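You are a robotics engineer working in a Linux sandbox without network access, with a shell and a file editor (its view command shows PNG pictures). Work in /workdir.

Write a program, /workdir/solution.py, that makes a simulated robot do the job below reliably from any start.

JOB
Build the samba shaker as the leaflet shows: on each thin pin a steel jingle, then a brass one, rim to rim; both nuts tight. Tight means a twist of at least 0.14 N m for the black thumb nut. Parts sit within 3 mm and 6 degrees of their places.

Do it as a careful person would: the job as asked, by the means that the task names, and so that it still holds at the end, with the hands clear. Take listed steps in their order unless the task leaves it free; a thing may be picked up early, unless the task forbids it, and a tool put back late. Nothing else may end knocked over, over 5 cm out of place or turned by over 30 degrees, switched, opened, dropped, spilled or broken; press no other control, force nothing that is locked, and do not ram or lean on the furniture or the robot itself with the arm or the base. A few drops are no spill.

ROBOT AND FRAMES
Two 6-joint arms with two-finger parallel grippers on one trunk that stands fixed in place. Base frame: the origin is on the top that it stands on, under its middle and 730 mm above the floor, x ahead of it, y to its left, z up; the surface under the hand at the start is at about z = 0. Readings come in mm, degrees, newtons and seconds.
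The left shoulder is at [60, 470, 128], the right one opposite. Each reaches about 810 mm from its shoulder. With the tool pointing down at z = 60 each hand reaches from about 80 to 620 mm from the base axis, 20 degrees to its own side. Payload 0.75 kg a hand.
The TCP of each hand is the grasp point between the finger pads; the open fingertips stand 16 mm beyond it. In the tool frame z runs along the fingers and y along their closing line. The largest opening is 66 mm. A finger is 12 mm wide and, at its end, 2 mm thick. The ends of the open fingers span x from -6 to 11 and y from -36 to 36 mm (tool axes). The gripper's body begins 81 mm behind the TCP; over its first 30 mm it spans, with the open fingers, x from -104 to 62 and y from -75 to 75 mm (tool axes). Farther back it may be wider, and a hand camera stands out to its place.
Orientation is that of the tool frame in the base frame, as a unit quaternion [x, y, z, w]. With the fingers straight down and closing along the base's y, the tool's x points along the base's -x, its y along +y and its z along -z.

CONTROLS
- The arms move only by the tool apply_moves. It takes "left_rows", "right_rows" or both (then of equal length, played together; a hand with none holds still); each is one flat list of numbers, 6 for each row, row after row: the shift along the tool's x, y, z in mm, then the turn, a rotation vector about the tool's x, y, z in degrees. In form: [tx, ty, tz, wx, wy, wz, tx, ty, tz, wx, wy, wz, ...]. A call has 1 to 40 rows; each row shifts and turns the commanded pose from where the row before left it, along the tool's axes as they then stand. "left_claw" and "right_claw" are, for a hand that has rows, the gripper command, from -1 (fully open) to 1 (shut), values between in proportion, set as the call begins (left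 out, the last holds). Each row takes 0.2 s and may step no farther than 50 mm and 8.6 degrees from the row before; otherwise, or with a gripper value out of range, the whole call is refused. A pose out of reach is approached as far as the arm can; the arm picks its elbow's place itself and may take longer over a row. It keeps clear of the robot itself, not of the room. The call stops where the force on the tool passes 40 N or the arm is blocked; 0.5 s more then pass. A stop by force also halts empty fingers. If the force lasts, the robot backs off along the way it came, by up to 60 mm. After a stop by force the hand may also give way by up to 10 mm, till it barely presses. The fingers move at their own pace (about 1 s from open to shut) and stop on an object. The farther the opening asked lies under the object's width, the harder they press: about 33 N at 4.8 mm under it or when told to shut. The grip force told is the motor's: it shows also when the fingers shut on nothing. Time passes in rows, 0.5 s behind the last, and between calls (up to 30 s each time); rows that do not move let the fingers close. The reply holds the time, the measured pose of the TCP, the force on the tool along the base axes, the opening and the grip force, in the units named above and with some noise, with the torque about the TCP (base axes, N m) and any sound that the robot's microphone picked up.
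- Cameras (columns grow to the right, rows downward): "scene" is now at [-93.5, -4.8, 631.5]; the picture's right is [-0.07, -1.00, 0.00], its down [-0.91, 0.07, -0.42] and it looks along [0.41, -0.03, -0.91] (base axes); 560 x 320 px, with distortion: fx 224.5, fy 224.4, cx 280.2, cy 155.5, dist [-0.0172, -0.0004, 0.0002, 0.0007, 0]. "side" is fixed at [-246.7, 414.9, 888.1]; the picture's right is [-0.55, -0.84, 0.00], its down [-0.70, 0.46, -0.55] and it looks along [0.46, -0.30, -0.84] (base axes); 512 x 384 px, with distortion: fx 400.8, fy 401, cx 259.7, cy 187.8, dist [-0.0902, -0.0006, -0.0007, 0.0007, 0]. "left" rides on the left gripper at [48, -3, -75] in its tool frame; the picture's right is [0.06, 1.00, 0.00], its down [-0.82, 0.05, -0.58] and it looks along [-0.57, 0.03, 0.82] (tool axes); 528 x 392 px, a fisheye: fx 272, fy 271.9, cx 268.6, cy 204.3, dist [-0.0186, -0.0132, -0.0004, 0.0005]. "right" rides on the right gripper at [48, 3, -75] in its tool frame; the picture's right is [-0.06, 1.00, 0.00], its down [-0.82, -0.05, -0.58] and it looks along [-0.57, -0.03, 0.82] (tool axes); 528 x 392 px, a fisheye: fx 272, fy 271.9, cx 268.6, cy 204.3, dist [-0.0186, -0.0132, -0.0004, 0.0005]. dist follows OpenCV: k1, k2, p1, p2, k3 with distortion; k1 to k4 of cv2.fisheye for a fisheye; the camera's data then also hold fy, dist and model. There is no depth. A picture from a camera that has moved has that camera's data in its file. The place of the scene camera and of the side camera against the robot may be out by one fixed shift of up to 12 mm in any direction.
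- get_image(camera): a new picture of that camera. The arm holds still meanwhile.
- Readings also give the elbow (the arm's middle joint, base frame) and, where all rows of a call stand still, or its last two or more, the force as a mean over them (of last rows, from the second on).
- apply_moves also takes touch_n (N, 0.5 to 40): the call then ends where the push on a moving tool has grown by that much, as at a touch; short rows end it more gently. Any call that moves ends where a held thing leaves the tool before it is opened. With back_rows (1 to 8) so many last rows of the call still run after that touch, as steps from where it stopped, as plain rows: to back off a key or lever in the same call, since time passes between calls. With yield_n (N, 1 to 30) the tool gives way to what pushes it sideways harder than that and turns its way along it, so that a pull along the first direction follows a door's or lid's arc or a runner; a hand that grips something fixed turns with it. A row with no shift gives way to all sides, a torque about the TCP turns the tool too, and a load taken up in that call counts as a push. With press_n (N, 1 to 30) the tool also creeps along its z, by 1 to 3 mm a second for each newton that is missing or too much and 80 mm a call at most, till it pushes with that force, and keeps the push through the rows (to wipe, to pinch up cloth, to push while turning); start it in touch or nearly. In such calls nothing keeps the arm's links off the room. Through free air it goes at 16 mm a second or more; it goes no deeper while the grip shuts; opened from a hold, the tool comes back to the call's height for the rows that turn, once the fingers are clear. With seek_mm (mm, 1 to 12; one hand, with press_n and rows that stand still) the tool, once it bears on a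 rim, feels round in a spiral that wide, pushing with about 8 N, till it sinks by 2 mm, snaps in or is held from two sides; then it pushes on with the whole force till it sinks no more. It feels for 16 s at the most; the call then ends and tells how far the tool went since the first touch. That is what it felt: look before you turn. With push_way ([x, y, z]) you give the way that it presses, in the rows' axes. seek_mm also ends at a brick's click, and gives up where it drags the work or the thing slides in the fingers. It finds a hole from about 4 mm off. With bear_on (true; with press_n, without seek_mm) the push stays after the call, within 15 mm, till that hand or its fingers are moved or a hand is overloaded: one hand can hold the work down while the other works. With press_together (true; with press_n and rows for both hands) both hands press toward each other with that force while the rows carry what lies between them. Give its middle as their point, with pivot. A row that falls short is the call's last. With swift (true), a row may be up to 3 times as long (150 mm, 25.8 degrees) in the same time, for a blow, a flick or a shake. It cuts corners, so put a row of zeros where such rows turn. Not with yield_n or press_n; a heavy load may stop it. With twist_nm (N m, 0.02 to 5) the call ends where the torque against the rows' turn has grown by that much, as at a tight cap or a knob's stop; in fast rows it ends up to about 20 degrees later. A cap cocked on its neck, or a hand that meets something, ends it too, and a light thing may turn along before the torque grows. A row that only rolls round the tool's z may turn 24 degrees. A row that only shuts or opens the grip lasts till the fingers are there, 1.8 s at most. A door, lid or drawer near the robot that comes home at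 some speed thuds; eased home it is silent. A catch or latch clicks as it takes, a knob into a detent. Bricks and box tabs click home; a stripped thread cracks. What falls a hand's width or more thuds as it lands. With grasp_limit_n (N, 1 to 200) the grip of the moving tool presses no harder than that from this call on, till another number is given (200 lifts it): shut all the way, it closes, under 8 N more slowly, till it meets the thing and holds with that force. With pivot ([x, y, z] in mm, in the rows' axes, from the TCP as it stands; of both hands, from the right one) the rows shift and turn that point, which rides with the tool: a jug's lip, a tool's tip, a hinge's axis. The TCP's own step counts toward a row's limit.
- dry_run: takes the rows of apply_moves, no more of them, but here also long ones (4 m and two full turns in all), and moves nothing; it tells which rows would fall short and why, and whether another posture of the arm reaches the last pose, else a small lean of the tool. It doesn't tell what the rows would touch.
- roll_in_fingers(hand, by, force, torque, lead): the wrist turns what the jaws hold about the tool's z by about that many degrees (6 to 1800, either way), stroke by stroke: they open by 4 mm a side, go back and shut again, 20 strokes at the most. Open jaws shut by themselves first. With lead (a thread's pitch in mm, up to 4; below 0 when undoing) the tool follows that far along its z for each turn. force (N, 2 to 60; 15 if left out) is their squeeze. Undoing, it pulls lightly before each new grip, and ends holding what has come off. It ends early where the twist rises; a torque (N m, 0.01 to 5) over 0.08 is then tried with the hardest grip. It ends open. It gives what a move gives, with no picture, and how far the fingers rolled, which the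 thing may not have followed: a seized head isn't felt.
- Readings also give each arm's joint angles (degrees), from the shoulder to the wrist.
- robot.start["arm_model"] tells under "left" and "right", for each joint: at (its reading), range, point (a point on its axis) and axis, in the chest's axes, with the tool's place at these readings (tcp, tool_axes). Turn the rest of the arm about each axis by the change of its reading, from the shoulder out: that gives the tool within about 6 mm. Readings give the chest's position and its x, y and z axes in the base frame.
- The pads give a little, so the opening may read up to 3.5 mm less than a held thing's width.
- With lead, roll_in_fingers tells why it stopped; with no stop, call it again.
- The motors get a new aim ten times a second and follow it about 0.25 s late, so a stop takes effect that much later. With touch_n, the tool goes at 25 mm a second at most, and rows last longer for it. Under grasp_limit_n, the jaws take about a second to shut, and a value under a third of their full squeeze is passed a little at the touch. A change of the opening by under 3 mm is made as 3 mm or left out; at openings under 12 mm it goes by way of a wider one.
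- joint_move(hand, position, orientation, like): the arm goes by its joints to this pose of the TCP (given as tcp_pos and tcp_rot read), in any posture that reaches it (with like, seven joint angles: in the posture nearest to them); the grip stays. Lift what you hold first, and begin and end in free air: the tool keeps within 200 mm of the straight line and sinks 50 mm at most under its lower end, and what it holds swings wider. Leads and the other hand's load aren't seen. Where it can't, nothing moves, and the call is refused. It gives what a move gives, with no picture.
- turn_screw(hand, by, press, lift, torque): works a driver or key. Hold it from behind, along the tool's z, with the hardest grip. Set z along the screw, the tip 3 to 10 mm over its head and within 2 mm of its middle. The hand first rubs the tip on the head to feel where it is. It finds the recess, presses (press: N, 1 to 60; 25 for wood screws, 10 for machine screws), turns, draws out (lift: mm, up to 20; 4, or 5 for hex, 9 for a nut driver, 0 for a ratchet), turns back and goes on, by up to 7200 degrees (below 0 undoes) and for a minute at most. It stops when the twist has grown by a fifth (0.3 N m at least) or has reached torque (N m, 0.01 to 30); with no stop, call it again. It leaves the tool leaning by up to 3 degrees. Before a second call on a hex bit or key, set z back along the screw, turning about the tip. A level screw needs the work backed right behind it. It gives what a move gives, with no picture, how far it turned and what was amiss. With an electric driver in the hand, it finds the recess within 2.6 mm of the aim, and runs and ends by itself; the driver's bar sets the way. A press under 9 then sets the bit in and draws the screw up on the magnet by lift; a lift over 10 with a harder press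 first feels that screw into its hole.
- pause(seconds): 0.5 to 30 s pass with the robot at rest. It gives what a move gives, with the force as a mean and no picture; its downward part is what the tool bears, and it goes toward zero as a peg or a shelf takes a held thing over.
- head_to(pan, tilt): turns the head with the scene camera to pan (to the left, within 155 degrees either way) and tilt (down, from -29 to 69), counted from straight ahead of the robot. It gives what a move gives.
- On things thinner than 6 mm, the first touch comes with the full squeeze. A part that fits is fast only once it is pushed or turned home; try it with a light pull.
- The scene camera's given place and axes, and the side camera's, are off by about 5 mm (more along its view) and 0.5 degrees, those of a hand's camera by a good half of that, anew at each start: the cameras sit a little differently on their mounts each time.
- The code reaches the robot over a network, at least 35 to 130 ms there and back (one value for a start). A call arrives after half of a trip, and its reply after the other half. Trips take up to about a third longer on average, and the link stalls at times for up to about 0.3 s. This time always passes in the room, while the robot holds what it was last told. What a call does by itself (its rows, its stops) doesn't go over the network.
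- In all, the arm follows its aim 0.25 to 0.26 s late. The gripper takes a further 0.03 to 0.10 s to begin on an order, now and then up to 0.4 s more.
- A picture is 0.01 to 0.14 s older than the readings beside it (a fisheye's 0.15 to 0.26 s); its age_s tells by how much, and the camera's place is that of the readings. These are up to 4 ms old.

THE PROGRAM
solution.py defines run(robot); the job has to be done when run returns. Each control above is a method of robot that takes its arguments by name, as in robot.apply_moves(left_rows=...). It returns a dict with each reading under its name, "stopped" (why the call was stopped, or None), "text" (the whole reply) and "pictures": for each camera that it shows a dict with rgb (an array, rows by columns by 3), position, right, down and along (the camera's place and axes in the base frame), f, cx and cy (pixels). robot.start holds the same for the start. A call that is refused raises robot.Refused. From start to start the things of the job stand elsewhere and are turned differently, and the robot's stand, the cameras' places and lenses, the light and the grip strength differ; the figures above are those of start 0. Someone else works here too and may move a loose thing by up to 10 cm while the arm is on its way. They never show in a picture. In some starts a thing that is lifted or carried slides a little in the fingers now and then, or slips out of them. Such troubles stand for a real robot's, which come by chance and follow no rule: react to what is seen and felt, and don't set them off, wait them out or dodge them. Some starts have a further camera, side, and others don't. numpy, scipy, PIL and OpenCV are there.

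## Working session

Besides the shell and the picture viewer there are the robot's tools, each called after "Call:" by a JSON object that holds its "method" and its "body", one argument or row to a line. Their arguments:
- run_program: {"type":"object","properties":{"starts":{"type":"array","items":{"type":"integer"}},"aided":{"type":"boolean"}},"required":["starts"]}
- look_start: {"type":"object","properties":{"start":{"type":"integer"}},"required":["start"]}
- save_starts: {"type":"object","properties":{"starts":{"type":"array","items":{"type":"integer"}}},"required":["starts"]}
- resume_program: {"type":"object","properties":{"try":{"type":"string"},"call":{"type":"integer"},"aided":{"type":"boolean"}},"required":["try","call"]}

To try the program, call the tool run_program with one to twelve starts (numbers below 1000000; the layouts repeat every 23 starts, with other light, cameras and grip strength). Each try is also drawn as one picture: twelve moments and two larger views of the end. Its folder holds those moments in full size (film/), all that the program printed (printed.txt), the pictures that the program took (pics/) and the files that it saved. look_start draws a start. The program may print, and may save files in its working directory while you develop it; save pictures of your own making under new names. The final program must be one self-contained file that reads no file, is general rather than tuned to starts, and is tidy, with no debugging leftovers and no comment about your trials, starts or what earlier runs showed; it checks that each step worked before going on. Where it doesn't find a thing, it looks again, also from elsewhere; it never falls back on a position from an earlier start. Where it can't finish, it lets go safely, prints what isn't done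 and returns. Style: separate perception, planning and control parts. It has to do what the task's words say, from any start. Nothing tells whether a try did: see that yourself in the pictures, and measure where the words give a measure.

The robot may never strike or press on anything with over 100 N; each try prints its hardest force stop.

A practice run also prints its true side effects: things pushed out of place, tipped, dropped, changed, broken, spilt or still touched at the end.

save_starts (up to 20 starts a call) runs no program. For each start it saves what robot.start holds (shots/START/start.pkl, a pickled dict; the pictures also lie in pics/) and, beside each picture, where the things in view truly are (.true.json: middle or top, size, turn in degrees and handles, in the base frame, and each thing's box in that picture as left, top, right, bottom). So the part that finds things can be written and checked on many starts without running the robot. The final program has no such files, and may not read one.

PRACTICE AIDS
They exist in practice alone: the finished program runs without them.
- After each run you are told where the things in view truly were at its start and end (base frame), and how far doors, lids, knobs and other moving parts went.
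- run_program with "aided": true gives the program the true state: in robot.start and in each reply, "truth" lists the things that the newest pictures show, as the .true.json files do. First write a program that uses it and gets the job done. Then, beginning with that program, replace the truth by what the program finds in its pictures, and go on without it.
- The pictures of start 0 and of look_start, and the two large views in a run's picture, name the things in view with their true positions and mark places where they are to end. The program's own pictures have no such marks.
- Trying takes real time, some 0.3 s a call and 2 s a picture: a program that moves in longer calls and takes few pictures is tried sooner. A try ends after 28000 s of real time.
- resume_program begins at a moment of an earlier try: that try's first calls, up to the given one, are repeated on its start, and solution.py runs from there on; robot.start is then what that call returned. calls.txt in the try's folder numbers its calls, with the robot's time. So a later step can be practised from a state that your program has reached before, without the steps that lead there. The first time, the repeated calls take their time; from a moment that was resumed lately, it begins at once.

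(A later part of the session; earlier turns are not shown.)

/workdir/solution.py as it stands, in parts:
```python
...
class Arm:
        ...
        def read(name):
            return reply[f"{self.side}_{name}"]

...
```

View /workdir/view/m1.png

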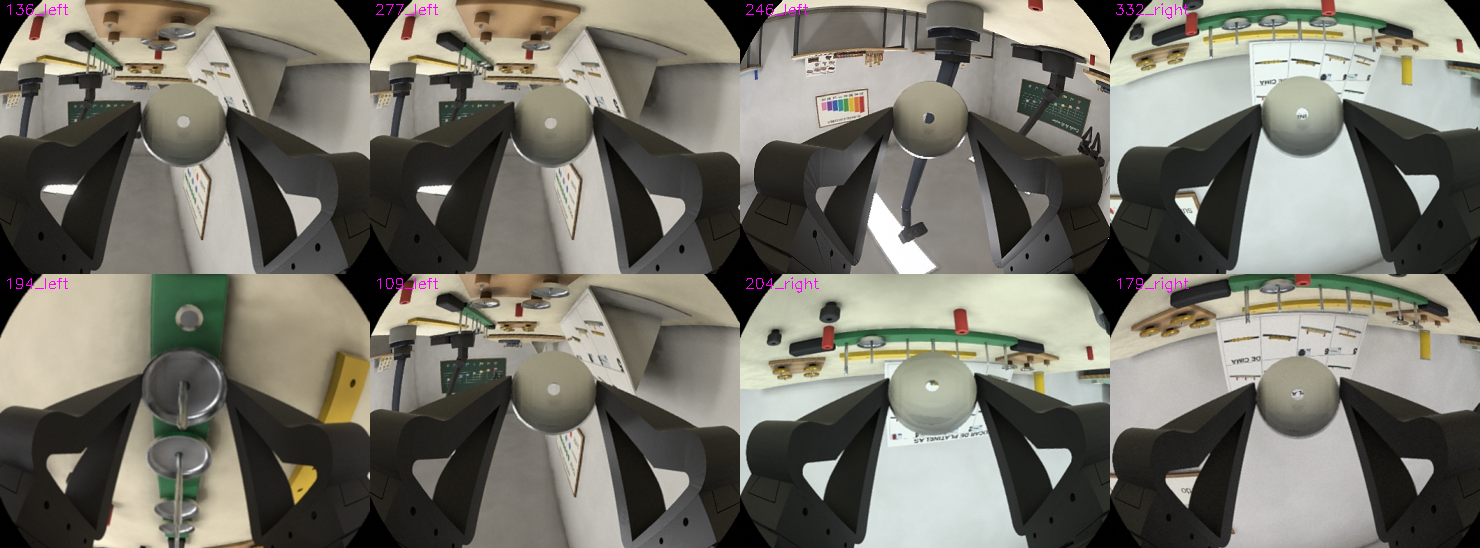

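```bash
cd /workdir && cat dev/build.sh && wc -l src/*.py && dev/build.sh && wc -l solution.py && python3 -c "import ast;ast.parse(open('solution.py').read())" && awk 'length>125' solution.py | wc -l && sed -n 1,420p solution.py
```

```text
#!/bin/bash
cd /workdir; cat src/[a-z]_*.py > solution.py; for f in "$@"; do cat dev/$f.py >> solution.py; done; python3 -m py_compile solution.py && wc -l solution.py
    93 src/a_geom.py
   347 src/b_picture.py
   278 src/c_things.py
   322 src/d_world.py
   352 src/e_plan.py
   245 src/f_arm.py
   465 src/g_bench.py
   147 src/h_job.py
  2249 total
2249 solution.py
2249 solution.py
0
import contextlib
import itertools

import cv2
import numpy as np
from scipy.spatial.transform import Rotation

# ======================================================================================
# GEOMETRY: poses are 4 x 4 matrices, lengths are in mm
# ======================================================================================

UP = np.array([0.0, 0.0, 1.0])


def pose(position=(0, 0, 0), rotation=np.eye(3)):
    result = np.eye(4)
    result[:3, :3], result[:3, 3] = rotation, position
    return result


def turn(vector):
    """Rotation matrix of a rotation vector in radians."""
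    return cv2.Rodrigues(np.asarray(vector, float))[0]


def turn_vector(rotation):
    return Rotation.from_matrix(rotation).as_rotvec()


def flat_pose(x, y, yaw=0.0, z=0.0):
    return pose((x, y, z), turn(UP * yaw))


def yaw_of(frame):
    return float(np.arctan2(frame[1, 0], frame[0, 0]))


def inverse(frame):
    return pose(-frame[:3, :3].T @ frame[:3, 3], frame[:3, :3].T)


def place(frame, points):
    """Points given in a frame, expressed in that frame's parent."""
    return np.asarray(points, float) @ frame[:3, :3].T + frame[:3, 3]


def shifted(frame, shift):
    return pose(frame[:3, 3] + shift, frame[:3, :3])


def stepped(frame, step):
    """The frame after a shift and a turn (six numbers) in its own axes."""
    return frame @ pose(step[:3], turn(step[3:]))


def step_between(a, b):
    relative = inverse(a) @ b
    return np.r_[relative[:3, 3], turn_vector(relative[:3, :3])]


def unit(vectors):
    vectors = np.asarray(vectors, float)
    return vectors / (np.linalg.norm(vectors, axis=-1, keepdims=True) + 1e-12)


def wrapped(angle, period=2 * np.pi):
    return (angle + period / 2) % period - period / 2


def angle_between(a, b):
    return float(np.degrees(np.arccos(np.clip(unit(a) @ unit(b), -1, 1))))


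def turn_onto(a, b):
    """The least rotation that takes one direction to another."""
    return turn(unit(np.cross(a, b)) * np.radians(angle_between(a, b)))


def leaning(bearing, lean):
    """The rotation that tips the upright by an angle toward a bearing and leaves its y axis level."""
    return turn(UP * bearing) @ turn((0, lean, 0))


def leeway(attitude, aside, rise, lean, yaw):
    """Covariance of a step in the axes of a body, from sigmas that count level and upright."""
    axes = np.kron(np.eye(2), attitude)
    return axes.T @ np.diag(np.square((aside, aside, rise, lean, lean, yaw))) @ axes


def nearest_rotation(matrix):
    u, _, vt = np.linalg.svd(matrix)
    return u @ vt


# ======================================================================================
# PERCEPTION: pictures, outlines and model fitting
# ======================================================================================

LIGHT_GAMMA = 2.2
GREYS = ("grey", "black", "charcoal")


def ramp(values, low, high):
    return np.clip((values - low) / (high - low), 0, 1)


def sample(image, pixels):
    """Bilinear samples at an (n, m, 2) array of pixel positions."""
    pixels = np.nan_to_num(pixels).astype(np.float32)
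    return cv2.remap(image, pixels[..., 0], pixels[..., 1], cv2.INTER_LINEAR,
                     borderMode=cv2.BORDER_REPLICATE)


class Picture:
    """One camera picture: its lens, and how much each pixel looks like each material.

    Colours are judged against the table's; `table` is that colour in a wider view of the same camera."""

    def __init__(self, data, table=None):
        self.rgb = np.asarray(data["rgb"], np.float32)
        self.size = np.array(self.rgb.shape[1::-1])
        self.focal = np.array([data["f"], data.get("fy", data["f"])])
        self.centre = np.array([data["cx"], data["cy"]])
        self.dist = np.asarray(data.get("dist", np.zeros(5)), float)
        self.fisheye = data.get("model") == "fisheye"
        axes = np.array([data["right"], data["down"], data["along"]]).T
        self.told = pose(data["position"], nearest_rotation(axes))
        self.camera = self.told
        self.lit = np.ones(self.rgb.shape[:2], np.float32)
        if self.fisheye:
            border = (self.rgb.max(2) < 12).astype(np.uint8)
            rows, columns = np.indices(border.shape)
            border[np.hypot(columns - self.centre[0], rows - self.centre[1]) < 0.97 * self.focal[0]] = 0
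            self.lit -= cv2.dilate(border, np.ones((13, 13), np.uint8))
        self.free = self.lit.copy()
        self.table = self._table_colour() if table is None else self._colour_like(table)
        self._classify(self.table)

    def _colour_like(self, table):
        colours = self.rgb[::4, ::4].reshape(-1, 3)
        ratios = np.log((colours + 1) / table)
        colours = colours[(np.ptp(ratios, axis=1) < 0.045) & (ratios[:, 1] > -0.6)]
        if len(colours) < 200:
            return table
        return np.median(colours[colours[:, 1] >= np.percentile(colours[:, 1], 35)], 0)

    def _table_colour(self):
        grid = np.stack(np.meshgrid(*(np.arange(0, n, 4) for n in self.size)), -1).reshape(-1, 2)
        spots, colours = self.on_level(grid, 0), self.rgb[grid[:, 1], grid[:, 0]]
        pale = (colours.min(1) > 0.55 * colours.max(1)) & (colours[:, 1] > 60)
        near = pale & (abs(spots[:, 0] - 150) < 330) & (abs(spots[:, 1]) < 560)
        colours = colours[near if near.sum() > 200 else pale if pale.any() else slice(None)]
        colours = colours[colours[:, 1] >= np.percentile(colours[:, 1], 35)]
        blueness = colours[:, 2] / (colours[:, 1] + 1)
        return np.median(colours[blueness <= np.percentile(blueness, 30) + 0.04], 0)

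    def _classify(self, table):
        self.linear = ((self.rgb / table) ** LIGHT_GAMMA).astype(np.float32)
        relative = (cv2.GaussianBlur(self.rgb, (0, 0), 0.7) + 4) / (table + 4)
        red = np.log(relative[..., 0] / relative[..., 1])
        blue = np.log(relative[..., 2] / relative[..., 1])
        light = relative.max(2)
        seen = ramp(light, 0.14, 0.26)
        dark = ramp(light, 0.55, 0.3)
        # From close by, a bluish tint tells glossy dark plastic from a shadow.
        bluish_dark = ramp(light - 0.38 * ramp(blue, -0.04, 0.12), 0.36, 0.2)
        neutral = ramp(abs(red), 0.35, 0.22) * ramp(blue, -0.3, -0.12)
        self.materials = {
            "green": ramp(red, -0.15, -0.4) * ramp(light, 0.1, 0.2),
            "red": ramp(red + blue, 0.15, 0.45) * ramp(red, 0.15, 0.35) * seen,
            "yellow": ramp(blue, -0.38, -0.7) * ramp(red, -0.15, 0) * ramp(red, 0.7, 0.55) * seen,
            "wood": ramp(red, 0.08, 0.2) * ramp(red + blue, 0.35, 0.2) * ramp(red + blue, -0.3, -0.12) * seen,
            "grey": ramp(blue, 0.0, 0.09) * ramp(abs(red), 0.2, 0.12) * ramp(light, 0.3, 0.42),
            "black": dark * neutral,
            "charcoal": (bluish_dark if self.fisheye else dark) * neutral,
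            "table": ramp(abs(red), 0.14, 0.08) * ramp(blue, 0.1, 0.05) * ramp(blue, -0.3, -0.2)
            * (1 - dark),
        }
        self.materials = {name: image.astype(np.float32) for name, image in self.materials.items()}

    def project(self, points):
        """Pixels of points that are given in the camera's frame."""
        k = self.dist
        if self.fisheye:
            radius = np.hypot(points[..., 0], points[..., 1]) + 1e-9
            angle = np.arctan2(radius, points[..., 2])
            a = np.minimum(angle, 1.4) ** 2
            bent = angle * (1 + a * (k[0] + a * (k[1] + a * (k[2] + a * k[3]))))
            return points[..., :2] * (bent / radius)[..., None] * self.focal + self.centre
        x, y = (points[..., i] / np.maximum(points[..., 2], 1e-3) for i in (0, 1))
        a = np.minimum(x * x + y * y, 3.0)
        gain = 1 + a * (k[0] + a * (k[1] + a * k[4]))
        bent = np.stack([x * gain + 2 * k[2] * x * y + k[3] * (a + 2 * x * x),
                         y * gain + k[2] * (a + 2 * y * y) + 2 * k[3] * x * y], -1)
        return bent * self.focal + self.centre

    def pixels(self, points):
        """Pixels of points that are given in the base frame."""
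        return self.project(place(inverse(self.camera), points))

    def rays(self, pixels):
        """Directions of sight in the base frame for an (n, 2) array of pixels."""
        flat = ((np.asarray(pixels, float) - self.centre) / self.focal).reshape(-1, 2)
        if self.fisheye:
            k, bent = self.dist, np.linalg.norm(flat, axis=1) + 1e-9
            angle = bent
            for _ in range(6):
                a = np.minimum(angle, 1.4) ** 2
                angle = bent / (1 + a * (k[0] + a * (k[1] + a * (k[2] + a * k[3]))))
            rays = np.c_[flat * (np.sin(angle) / bent)[:, None], np.cos(angle)]
        else:
            flat = cv2.undistortPoints(flat[:, None], np.eye(3), self.dist)[:, 0]
            rays = unit(np.c_[flat, np.ones(len(flat))])
        return rays @ self.camera[:3, :3].T

    def on_level(self, pixels, height):
        """Where the pixels' rays meet a level plane."""
        rays, eye = self.rays(pixels), self.camera[:3, 3]
        return eye + rays * ((height - eye[2]) / np.minimum(rays[:, 2], -1e-3))[:, None]

    def shows(self, pixels):
        """Which pixels lie in the picture and are not hidden."""
        inside = ((pixels > 4) & (pixels < self.size - 5)).all(-1)
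        whole = np.clip(np.nan_to_num(pixels).round().astype(int), 0, self.size - 1)
        return inside & (self.free[whole[..., 1], whole[..., 0]] > 0)

    def region(self, shape, where, margin=0):
        """Mask of the pixels that a shape covers, grown or shrunk by a margin in pixels."""
        mask = np.zeros(self.rgb.shape[:2], np.uint8)
        points, _ = shape.silhouette(where, self.camera, 0.02)
        cv2.fillPoly(mask, [np.clip(self.pixels(points), -3000, 3000).round().astype(np.int32)], 1)
        kernel = cv2.getStructuringElement(cv2.MORPH_ELLIPSE, (2 * abs(margin) + 1,) * 2)
        return (cv2.dilate if margin >= 0 else cv2.erode)(mask, kernel) > 0

    def coverage(self, shapes, where):
        """The share of the visible pixels of some shapes that look like their materials."""
        looks = np.concatenate([self.materials[s.material][self.region(s, where) & (self.free > 0)] for s in shapes])
        return float(looks.mean()) if len(looks) else 0.0

    def backdrop(self, shape, where, material="table"):
        """The share of the pixels round a shape that look like a material."""
        ring = self.region(shape, where, 6) & ~self.region(shape, where, 3) & (self.free > 0)
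        return float(self.materials[material][ring].mean()) if ring.any() else 0.0

    def hide(self, shape, where, margin=3):
        self.free[self.region(shape, where, margin)] = 0


class Shape:
    """A convex body of one material, with round holes (x, y, z, radius) in its top."""

    def __init__(self, vertices, material, holes=()):
        self.vertices = np.asarray(vertices, float)
        self.material, self.holes = material, holes

    def silhouette(self, where, camera, spacing):
        """Points along the outline, about `spacing` radians apart, and their outward normals."""
        eye, vertices = camera[:3, 3], place(where, self.vertices)
        sights = unit(vertices - eye)
        view = -UP if sights[:, 2].max() < -0.05 else unit(sights.mean(0))
        side = unit(np.cross(view, camera[:3, 0]))
        flat = sights @ np.c_[side, np.cross(view, side)] / np.maximum(sights @ view, 0.02)[:, None]
        ring = cv2.convexHull(flat.astype(np.float32), returnPoints=False)[:, 0]
        start, end = ring, np.roll(ring, -1)
        normals = unit(np.cross(sights[start], sights[end]))
        normals *= np.sign(np.einsum("ij,ij->i", normals, vertices[start] - vertices.mean(0)))[:, None]
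        arcs = np.arccos(np.clip(np.einsum("ij,ij->i", sights[start], sights[end]), -1, 1)) + 1e-9
        ends = np.cumsum(arcs)
        count = int(np.clip(ends[-1] / spacing, 24, 400))
        along = (np.arange(count) + 0.5) / count * ends[-1]
        edge = np.searchsorted(ends, along)
        share = 1 - (ends[edge] - along) / arcs[edge]
        ranges = np.linalg.norm(vertices - eye, axis=1)
        near, far = share * ranges[start][edge], (1 - share) * ranges[end][edge]
        weight = (near / (near + far))[:, None]
        return vertices[start][edge] * (1 - weight) + vertices[end][edge] * weight, normals[edge]

    def blocks(self, where, eye, points):
        """Which points the shape's bounding box hides from an eye."""
        eye, local = place(inverse(where), eye), place(inverse(where), points)
        bounds = np.array([self.vertices.min(0) + 0.5, self.vertices.max(0) - 0.5])
        shares = (bounds[:, None] - eye) / (local - eye + 1e-9)
        return shares.min(0).max(1) < np.minimum(shares.max(0).min(1), 1)

    def encloses(self, where, camera, points):
        """Which points a camera sees inside the shape's outline."""
        _, normals = self.silhouette(where, camera, 0.02)
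        return ((points - camera[:3, 3]) @ normals.T).max(1) < 0.3

    def edges(self, where, camera, spacing, per_hole):
        """Points on the outline and the holes' rims, with normals that point away from the material."""
        points, normals = self.silhouette(where, camera, spacing)
        for hole in self.holes if per_hole else ():
            sight = place(where, hole[:3]) - camera[:3, 3]
            if hole[3] * abs(sight @ where[:3, 2]) / (sight @ sight) > 13 * spacing / min(per_hole, 16):
                rim, outward = circle_edge(where, camera, hole[:3], hole[3], per_hole)
                points, normals = np.vstack([points, rim]), np.vstack([normals, -outward])
        return points, normals


class Dish(Shape):
    """A shiny dish. Of its convex side only the crown shows, as its wall mirrors the table."""

    def __init__(self, rim, crown, material, holes):
        super().__init__(rim, material, holes)
        self.crown = Shape(crown, material)

    def silhouette(self, where, camera, spacing):
        side = self.crown if place(inverse(where), camera[:3, 3])[2] < 0 else super()
        return side.silhouette(where, camera, spacing)


class Knob(Shape):
    """A knurled knob. From close above only the rim of its top is sharp, as its ribs mirror what lies below."""

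    def edges(self, where, camera, spacing, per_hole):
        points, normals = super().edges(where, camera, spacing, per_hole)
        eye = place(inverse(where), camera[:3, 3])
        if np.linalg.norm(eye) > 260 or unit(eye)[2] < 0.6:
            return points, normals
        sharp = place(inverse(where), points)[:, 2] > self.vertices[:, 2].max() - 7
        return points[sharp], normals[sharp]


def circle_edge(where, camera, centre, radius, count):
    """Points on a circle about a body's z axis, with their outward normals as a camera sees them."""
    angles = np.arange(count) * 2 * np.pi / count
    outward = np.c_[np.cos(angles), np.sin(angles), np.zeros(count)] @ where[:3, :3].T
    points = place(where, centre) + radius * outward
    normals = unit(np.cross(np.cross(where[:3, 2], outward), points - camera[:3, 3]))
    return points, normals * np.sign(np.einsum("ij,ij->i", normals, outward))[:, None]


def box(half_length, half_width, height, bevel=0.0):
    corners = []
    for x, y, z in itertools.product((-1, 1), (-1, 1), (0, 1)):
        for cut in (1 - np.eye(3)) * bevel:
            corners.append((x * (half_length - cut[0]), y * (half_width - cut[1]), abs(z * height - cut[2])))
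    return np.array(corners)


def lathe(*profile):
    angles = np.arange(48) * np.pi / 24
    return np.array([(r * np.cos(a), r * np.sin(a), z) for r, z in profile for a in angles])


def edge_terms(picture, points, normals, where):
    """Pixels and pixel normals of edge points, and how a step of the body moves the edges."""
    pixels = picture.pixels(points)
    slopes = np.stack([picture.pixels(points + 0.01 * axis) - pixels for axis in np.eye(3)], -1) / 0.01
    tangents = np.einsum("nij,nj->ni", slopes, np.cross(normals, points - picture.camera[:3, 3]))
    across = unit(np.c_[-tangents[:, 1], tangents[:, 0]])
    gradient = np.einsum("ni,nij->nj", across, slopes)
    sign = np.sign(np.einsum("nj,nj->n", gradient, normals))[:, None]
    gradient = (gradient * sign) @ where[:3, :3]
    return pixels, across * sign, np.c_[gradient, np.cross(place(inverse(where), points), gradient)]


def find_edges(picture, material, pixels, across, reach):
    """How far outward of each pixel the material ends, and whether it clearly does."""
    steps = np.arange(-reach - 3, reach + 3.01, 0.5)
    amount = sample(picture.materials[material], pixels[:, None] + steps[:, None] * across[:, None])
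    total = np.cumsum(np.c_[np.zeros(len(pixels)), amount], 1)
    k = np.arange(6, len(steps) - 6)
    drop = (total[:, k] - total[:, k - 5] - total[:, k + 6] + total[:, k + 1]) / 5
    best = np.argmax(drop - 0.25 * (steps[k] / reach) ** 2, 1)
    found = drop[np.arange(len(best)), best] > 0.4
    offsets, contrast = sharpen_edges(picture, pixels, across, steps[k][best])
    return offsets, found & (contrast > 0.1)


def sharpen_edges(picture, pixels, across, offsets):
    """Moves each offset to where the colour is halfway between the edge's two sides."""
    window = np.arange(-2.5, 2.51, 0.5)
    for _ in range(3):
        colours = sample(picture.linear, pixels[:, None] + (offsets[:, None] + window)[..., None] * across[:, None])
        outside = colours[:, -2:].mean(1)
        change = colours[:, :2].mean(1) - outside
        share = np.einsum("nsc,nc->ns", colours - outside[:, None], change) / ((change ** 2).sum(1) + 1e-6)[:, None]
        offsets = offsets + np.clip(np.clip(share[:, 1:-1], -0.1, 1.1).sum(1) * 0.5 - 2.25, -1, 1)
    level = colours.mean(1).sum(1) / 3 + 0.05
    return offsets, np.linalg.norm(change, axis=1) / np.sqrt(level)


class Fit:
    """The pose at which bodies fixed to each other best match their edges in some pictures.

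    All edges may be seen a little too far out or in; that is the seventh unknown.
    `per_hole` is how many points, and so how much weight, the rim of a hole gets."""

    SWELL = 0.3

    def __init__(self, pictures, shapes, guess, spread, reach, per_hole=12):
        self.pose, prior = guess, np.linalg.inv(spread)
        for reach in [reach] + [r for r in (60, 40, 28, 19, 13, 9, 6, 4) if r < reach] + [3, 3]:
            slopes, offsets = self._measure(pictures, shapes, reach, per_hole * (reach < 5))
            slopes = np.c_[slopes, np.ones(len(offsets))]
            pull, misses = prior @ step_between(self.pose, guess), offsets
            trust = min(1, 16 / max(len(offsets), 1)) / (0.25 + reach / 12) ** 2
            for softness in (1, 0.5, 0.3, 0.25):
                weights = trust / (1 + (misses / (softness * reach)) ** 2) ** 2
                normal = slopes.T @ (slopes * weights[:, None]) + np.diag([0] * 6 + [self.SWELL ** -2])
                gradient, coupling = slopes.T @ (weights * offsets), normal[:6, 6] / normal[6, 6]
                self.information = normal[:6, :6] - np.outer(coupling, normal[6, :6])
                self.gradient = gradient[:6] - coupling * gradient[6]
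                step = np.linalg.solve(self.information + prior, self.gradient + pull)
                misses = offsets - slopes @ np.r_[step, gradient[6] / normal[6, 6] - coupling @ step]
            self.pose = stepped(self.pose, step)
            self.gradient = self.gradient - self.information @ step
        matched = abs(misses) < 1.2
        self.support = matched.sum() / max(self.shown, 1)
        self.ends_matched = (matched & self._lengthwise(slopes)).sum()

    def convinces(self, support):
        """Whether that share of the edges matches, and the ends too where they show."""
        return self.support >= support and (self.ends_shown < 6 or self.ends_matched >= 0.35 * self.ends_shown)

    @staticmethod
    def _lengthwise(slopes):
        return abs(slopes[:, 0]) > 1.5 * abs(slopes[:, 1])
```

```bash
cd /workdir && sed -n 420,1045p solution.py | cut -c1-130 | head -330
```

```text
        return abs(slopes[:, 0]) > 1.5 * abs(slopes[:, 1])

    def _measure(self, pictures, shapes, reach, per_hole):
        slopes, offsets = [np.zeros((0, 6))], [np.zeros(0)]
        self.shown = self.ends_shown = 0
        for picture, shape in itertools.product(pictures, shapes):
            points, normals = shape.edges(self.pose, picture.camera, 3 / picture.focal[0], per_hole)
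            pixels, across, terms = edge_terms(picture, points, normals, self.pose)
            shown = picture.shows(pixels + 2 * across) & picture.shows(pixels - 2 * across)
            for other in (s for s in shapes if s is not shape):
                shown &= ~(other.encloses(self.pose, picture.camera, points) if other.material == shape.material
                           else other.blocks(self.pose, picture.camera[:3, 3], points))
            if shown.any():
                pixels, across, terms = pixels[shown], across[shown], terms[shown]
                found_at, found = find_edges(picture, shape.material, pixels, across, reach)
                found &= picture.shows(pixels + (found_at[:, None] + 2) * across)
                slopes.append(terms[found])
                offsets.append(found_at[found])
                self.shown += len(pixels)
                self.ends_shown += self._lengthwise(terms).sum()
        return np.vstack(slopes), np.concatenate(offsets)


# ======================================================================================
# PERCEPTION: what the things look like, and the estimate of where everything is
# ======================================================================================

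THIN_PINS = (-95.0, -40.0, 40.0, 95.0)
STUDS = (-135.0, 135.0)
PIN_TOP, STUD_TOP, BAR_TOP, RAIL_TOP, THREAD_START = 50.0, 63.0, 12.0, 52.0, 57.4
HANDLE_MIDDLE, PITCH = 195.0, 1.0
PEGS = [(x, y) for x in (-39.0, 39.0) for y in (-39.0, 39.0)]
FINGERTIP = 16.2


class Kind:
    """A sort of thing: its size, the shapes that it is known by, and others that only take room.

    It looks the same after a turn by `period`, a pin enters it at the height `mouth`,
    and on level ground it leans by one of the angles in `rests`."""

    def __init__(self, name, size, shapes, extras=(), period=0.0, mouth=0.0, rests=(0,)):
        self.name, self.shape, self.shapes, self.extras = name, shapes[0], shapes, list(extras)
        self.length, self.width, self.height = size
        self.period, self.mouth, self.rests = period, mouth, rests
        self.body = np.vstack([shape.vertices for shape in shapes + self.extras] + [lathe((self.width / 4, 0))])

    def attitudes(self, leans, yaw):
        """Attitudes all round with the given leans in degrees; a long thing's is always flat."""
        if self.period:
            return [turn(UP * yaw)]
        counts = [1 + round(7 * np.sin(np.radians(lean))) for lean in leans]
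        return [leaning(bearing, np.radians(lean)) for lean, count in zip(leans, counts)
                for bearing in np.arange(count) * 2 * np.pi / count]


def pin_shape(x, radius, top):
    return Shape(lathe((radius, BAR_TOP), (radius, top)) + (x, 0, 0), "grey")


FRAME = Kind("frame", (310, 36, BAR_TOP),
             [Shape(box(154.8, 18, BAR_TOP, 2), "green")]
             + [Shape(box(40, 14, 19.8, 3.3) + (x, 0, 0), "black") for x in (-HANDLE_MIDDLE, HANDLE_MIDDLE)],
             [pin_shape(x, 2, PIN_TOP) for x in THIN_PINS] + [pin_shape(0, 3, PIN_TOP)]
             + [pin_shape(x, 3, STUD_TOP) for x in STUDS], period=np.pi)
RAIL = Kind("rail", (310, 36, 10),
            [Shape(box(154.9, 17.8, 10, 0.3), "yellow",
                   [(x, 0, 10, 3.7) for x in (0,) + STUDS] + [(x, 0, 10, 3.1) for x in THIN_PINS])], period=np.pi)
BOARD = Kind("peg board", (136, 136, 10), [Shape(box(68, 68, 10, 1.5), "wood")],
             [Shape(lathe((9, 10), (9, 24.5), (3, 32)) + (x, y, 0), "wood") for x, y in PEGS], period=np.pi / 2)
STEEL = Kind("steel jingle", (46, 46, 7),
             [Dish(lathe((23, 6.9), (23, 7)), lathe((22.2, 2), (22.2, 2.1)), "grey", [(0, 0, 0.5, 3)])], rests=(0, 180))
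BRASS = Kind("brass jingle", (46, 46, 7), [Shape(lathe((23, 0), (22, 4), (19, 7)), "yellow", [(0, 0, 6.5, 3)])],
             mouth=6.0, rests=(0, 180))
SPACER = Kind("spacer", (16, 16, 30), [Shape(lathe((8, 0), (8, 30)), "red")], rests=(0, 90))
NUT = Kind("thumb nut", (22, 22, 19),
           [Knob(lathe((10.5, 8.5), (10.9, 19)), "charcoal"), Shape(lathe((6.3, 0), (6.3, 8.5)), "charcoal")],
           rests=(0, 54, 90, 180))
LEAFLET = Kind("leaflet", (420, 193, 265),
               [Shape([(x, y, z) for x in (-210, 210) for y, z in ((0, 0), (135, 265), (193, 0))], "grey")],
               period=2 * np.pi)
PEG_LEVELS = {STEEL: 24.0, BRASS: 19.0}
ROBOT_FEET = [Shape(lathe((48, 0), (53, 58)), "black")] + [
    Shape(lathe((112, 0), (112, 15)) + (60, y, 0), "black") for y in (-470, 470)]


def finger_shapes(opening, whole):
    """The two fingers in the tool frame: their tips, or the room that they take as a whole."""
    corners = [(-1.07, -0.22, FINGERTIP), (8.93, -0.22, FINGERTIP), (8.93, 1.56, FINGERTIP),
               (-8.81, 1.86, -6), (13.2, 1.86, -6), (13.2, 11.7, -6)]
    if whole:
        corners += [(-28, 7, -62), (24, 7, -62), (24, 45, -50), (-28, 60, -62)]
    corners = np.array(corners) + (0, opening / 2, 0)
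    return [Shape(corners * (1, side, 1), "black") for side in (-1, 1)]


class Estimate:
    """Named groups of unknowns with their joint uncertainty (an extended Kalman filter)."""

    def __init__(self):
        self.values, self.covariance = np.zeros(0), np.zeros((0, 0))
        self.slots, self.first_sigmas = {}, {}

    def __getitem__(self, key):
        return self.values[self.slots[key]]

    def reset(self, key, values, sigmas):
        if key not in self.slots:
            self.slots[key] = np.arange(len(sigmas)) + len(self.values)
            self.values = np.pad(self.values, (0, len(sigmas)))
            self.covariance = np.pad(self.covariance, (0, len(sigmas)))
        slots = self.slots[key]
        self.values[slots] = values
        self.covariance[slots] = self.covariance[:, slots] = 0
        self.first_sigmas[key] = sigmas
        self.loosen(key, sigmas)

    def doubt_all(self):
        """Keeps the values as a first guess but forgets how sure they were."""
        for key, sigmas in self.first_sigmas.items():
            self.reset(key, self[key], sigmas)

    def loosen(self, key, sigmas):
        slots = self.slots[key][:len(sigmas)]
        self.covariance[slots, slots] += np.square(sigmas)

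    def fade(self, key, kept, sigmas):
        """Forgets part of what is known about unknowns that wander round zero."""
        slots = self.slots[key]
        self.values[slots] *= kept
        self.covariance[slots] *= kept
        self.covariance[:, slots] *= kept
        self.loosen(key, np.sqrt(1 - kept ** 2) * np.asarray(sigmas))

    def _slopes(self, predict, keys):
        base, slopes = predict(), np.zeros((6, len(self.values)))
        slots = np.concatenate([self.slots[key] for key in keys])
        for slot in slots[self.covariance[slots, slots] > 0]:
            self.values[slot] += 1e-5
            slopes[:, slot] = step_between(base, predict()) / 1e-5
            self.values[slot] -= 1e-5
        return slopes

    def spread(self, predict, keys):
        """Covariance of a pose that is predicted from the unknowns."""
        slopes = self._slopes(predict, keys)
        return slopes @ self.covariance @ slopes.T

    def fuse(self, predict, keys, seen, information, gradient, floor):
        """Takes in that a predicted pose was measured; floor is the least error of that measure."""
        damping = np.eye(6) - information @ np.linalg.inv(information + np.linalg.inv(floor))
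        information, gradient = damping @ information, damping @ gradient
        before = self.values.copy()
        for _ in range(2):
            slopes = self._slopes(predict, keys)
            miss = step_between(seen, predict()) + slopes @ (before - self.values)
            cross = self.covariance @ slopes.T
            gain = cross @ np.linalg.inv(np.eye(6) + information @ slopes @ cross)
            self.values = before + gain @ (gradient - information @ miss)
        self.covariance = self.covariance - gain @ information @ cross.T
        self.covariance = (self.covariance + self.covariance.T) / 2


class Thing:
    """A thing on the table or on another thing. One that has gone astray may lie anyhow."""

    def __init__(self, estimate, kind):
        self.estimate, self.kind = estimate, kind
        self.parent, self.level, self.attitude = None, 0.0, np.eye(3)
        self.known = self.held = self.astray = False
        self.failed_grasps = []

    def put(self, x, y, yaw=0.0, level=0.0, parent=None, sigma=30.0):
        """Notes that it stands upright at a place."""
        self.parent, self.level, self.attitude, self.known = parent, level, np.eye(3), True
        self.estimate.reset(self, (x, y, yaw, 0, 0, 0), (sigma, sigma, sigma / 160 * bool(self.kind.period), 0, 0, 0))

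    def lay(self, where, on_table=False):
        """Notes that it lies in some pose; on the bare table its height and lean are beyond doubt."""
        self.parent, self.level, self.attitude, self.known = None, where[2, 3], where[:3, :3], True
        self.estimate.reset(self, (*where[:2, 3], 0, 0, 0, 0), (2, 2, 0.03, *np.array([1.5, 0.03, 0.03]) * (not on_table)))

    def lose(self, where):
        """Notes that it has gone astray near some pose."""
        self.lay(where)
        self.known, self.held, self.astray = False, False, True

    @property
    def keys(self):
        return [self] + (self.parent.keys if self.parent else [])

    @property
    def pose(self):
        x, y, yaw, rise, *lean = self.estimate[self]
        own = pose((x, y, self.level + rise), turn(UP * yaw) @ self.attitude @ turn((*lean, 0)))
        return self.parent.pose @ own if self.parent else own

    @property
    def floor(self):
        """How low fingers may go beside it: to what it lies on, or to the table if it sits on a peg."""
        return 0.0 if self.parent else max(0.0, place(self.pose, self.kind.body)[:, 2].min() - 0.5)

    @property
    def top(self):
        return place(self.pose, self.kind.shape.vertices)[:, 2].max()


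class Chain:
    """The kinematics of one arm, as its readings have them and as they truly are."""

    JOINTS = [0, 1, 3, 4, 5, 6]
    WRIST, LEAST_BEND = 200.0, 0.15
    DRIFT = np.r_[0.45, 0.45, 0.45, np.radians([0.1, 0.1, 0.1])]

    def __init__(self, estimate, start, side):
        model, chest = start["arm_model"][side], np.array(start["chest position"]) * UP
        self.estimate = estimate
        self.rest, self.limits = (np.radians(model[name])[self.JOINTS] for name in ("at", "range"))
        self.limits[4, 0] = self.LEAST_BEND
        self.points = np.array(model["point"])[self.JOINTS] + chest
        self.axes = unit(np.array(model["axis"])[self.JOINTS])
        self.tool = pose(model["tcp"] + chest, nearest_rotation(np.array(model["tool_axes"]).T))
        self.shoulder, self.roll = self.points[1], np.eye(6)[5] * np.sign(self.axes[5] @ self.tool[:3, 2])
        self.keys = [(side, name) for name in ("offsets", "sag", "stand", "drift")]
        sigmas = (np.radians([0.6, 1.5, 1.5, 2.2, 2.2, 4]), np.radians([0.7, 0.7, 0.7, 0.7]),
                  np.r_[3, 3, 3, np.radians([0.5, 0.5, 0])], self.DRIFT)
        for key, sigma in zip(self.keys, sigmas):
            estimate.reset(key, 0, sigma)
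        self._seen_at, self._loads = self.rest, (None, None)

    def forward(self, joints):
        frame = np.eye(4)
        for axis, point, angle in zip(self.axes, self.points, joints - self.rest):
            rotation = turn(axis * angle)
            frame = frame @ pose(point - rotation @ point, rotation)
        return frame @ self.tool

    def jacobian(self, joints):
        """The step of the tool, in its own axes, for a turn of each joint."""
        base = self.forward(joints)
        return np.array([step_between(base, self.forward(joints + 1e-5 * e)) for e in np.eye(6)]).T / 1e-5

    def solve(self, goal, joints, forward=None):
        """Joint angles near the given ones that put the tool at a goal."""
        for _ in range(30):
            miss = step_between((forward or self.forward)(joints), goal)
            change = np.linalg.lstsq(self.jacobian(joints), miss, rcond=None)[0]
            joints = joints + change / max(1, abs(change).max() / 0.3)
            if abs(change).max() < 2e-4:
                break
        return joints

    def reconcile(self, tool, joints):
        """The joint angles that agree best with the tool's reading and with their own coarse ones."""
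        weights = np.array([20, 20, 20, 900, 900, 900])
        slopes = np.vstack([self.jacobian(joints) * weights[:, None], 1400 * np.eye(6)])
        misses = np.r_[step_between(self.forward(joints), tool) * weights, np.zeros(6)]
        return joints + np.linalg.lstsq(slopes, misses, rcond=None)[0]

    def aim_point(self, joints, point, goal):
        """Joint angles, with elbow and forearm kept, that put a tool's point at its place in a goal pose."""
        joints, used, weights = joints.copy(), [0, 1, 4, 5], np.array([1, 1, 1, 25, 25, 300])
        for _ in range(2):
            tool, jacobian = self.true_tool(joints), self.jacobian(joints)
            spins = tool[:3, :3] @ jacobian[3:]
            slopes = np.vstack([tool[:3, :3] @ jacobian[:3] + np.cross(spins.T, tool[:3, :3] @ point).T, spins])
            miss = np.r_[place(goal, point) - place(tool, point), turn_vector(goal[:3, :3] @ tool[:3, :3].T)]
            joints[used] += np.linalg.lstsq(slopes[:, used] * weights[:, None], miss * weights, rcond=None)[0]
        return joints

    def posture(self, tool):
        """The joint angles, elbow up, at which the tool truly has a pose."""
        x, y, _ = place(tool, (0, 0, -self.WRIST)) - self.shoulder
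        seed = np.array([self.axes[0, 2] * np.arctan2(y, x), 0.2, 1.5, 0, 1.4, 0])
        return wrapped(self.solve(tool, seed, self.true_tool))

    def attains(self, joints, tool, margin=0.0):
        """Whether joint angles truly give a pose and keep a margin from their limits."""
        inside = (joints > self.limits[:, 0] + margin) & (joints < self.limits[:, 1] - margin)
        return inside.all() and np.linalg.norm(step_between(self.true_tool(joints), tool)) < 1

    def true_tool(self, joints):
        offsets, sag, stand, drift = (self.estimate[key] for key in self.keys)
        bent = joints + offsets + np.r_[0, sag, 0] * self.load(joints)
        foot = pose(self.shoulder * (1, 1, 0))
        return stepped(stepped(foot, stand) @ inverse(foot) @ self.forward(bent), drift)

    def load(self, joints):
        """How heavily the hand's weight bears on each joint."""
        if self._loads[0] is not joints:
            heights = [place(self.forward(joints + 1e-5 * e), (0, 0, -110))[2] for e in np.eye(7, 6)]
            self._loads = joints, (heights[6] - np.array(heights[:6])) / 1e-5 / 500
        return self._loads[1]

    def arrive(self, joints):
        """Notes that the arm is looked at in a new posture, where its small errors differ."""
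        way = np.linalg.norm((joints - self._seen_at) * (1, 1, 1, 1, 1, 0.3))
        self.estimate.fade(self.keys[3], np.exp(-0.05 - way / 0.8), self.DRIFT)
        self._seen_at = joints


class View:
    """A picture, the camera's pose as the estimate has it, and what rides in front of the camera."""

    def __init__(self, picture, camera, keys, riders=(), joints=None):
        self.picture, self.camera, self.keys = picture, camera, keys
        self.riders, self.joints, self.found = list(riders), joints, {}

    def aim(self, covers=()):
        """Brings the picture up to date with the estimate and hides what may cover a thing."""
        picture = self.picture
        picture.camera, picture.free = self.camera(), picture.lit.copy()
        for shape, where in self.riders:
            picture.hide(shape, where())
        for thing, shapes in covers:
            where = thing.pose
            for shape in shapes:
                picture.hide(shape, where, 2)
        return picture


class World:
    """The things of the job, and how pictures tell where they are."""

    FIXED_CAMERA = np.r_[8, 8, 9, np.radians([0.5, 0.5, 0.5])]

    def __init__(self):
        self.estimate = Estimate()
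        self.leaflet, self.frame, self.rail = (Thing(self.estimate, k) for k in (LEAFLET, FRAME, RAIL))
        self.boards = [Thing(self.estimate, BOARD) for _ in range(2)]
```

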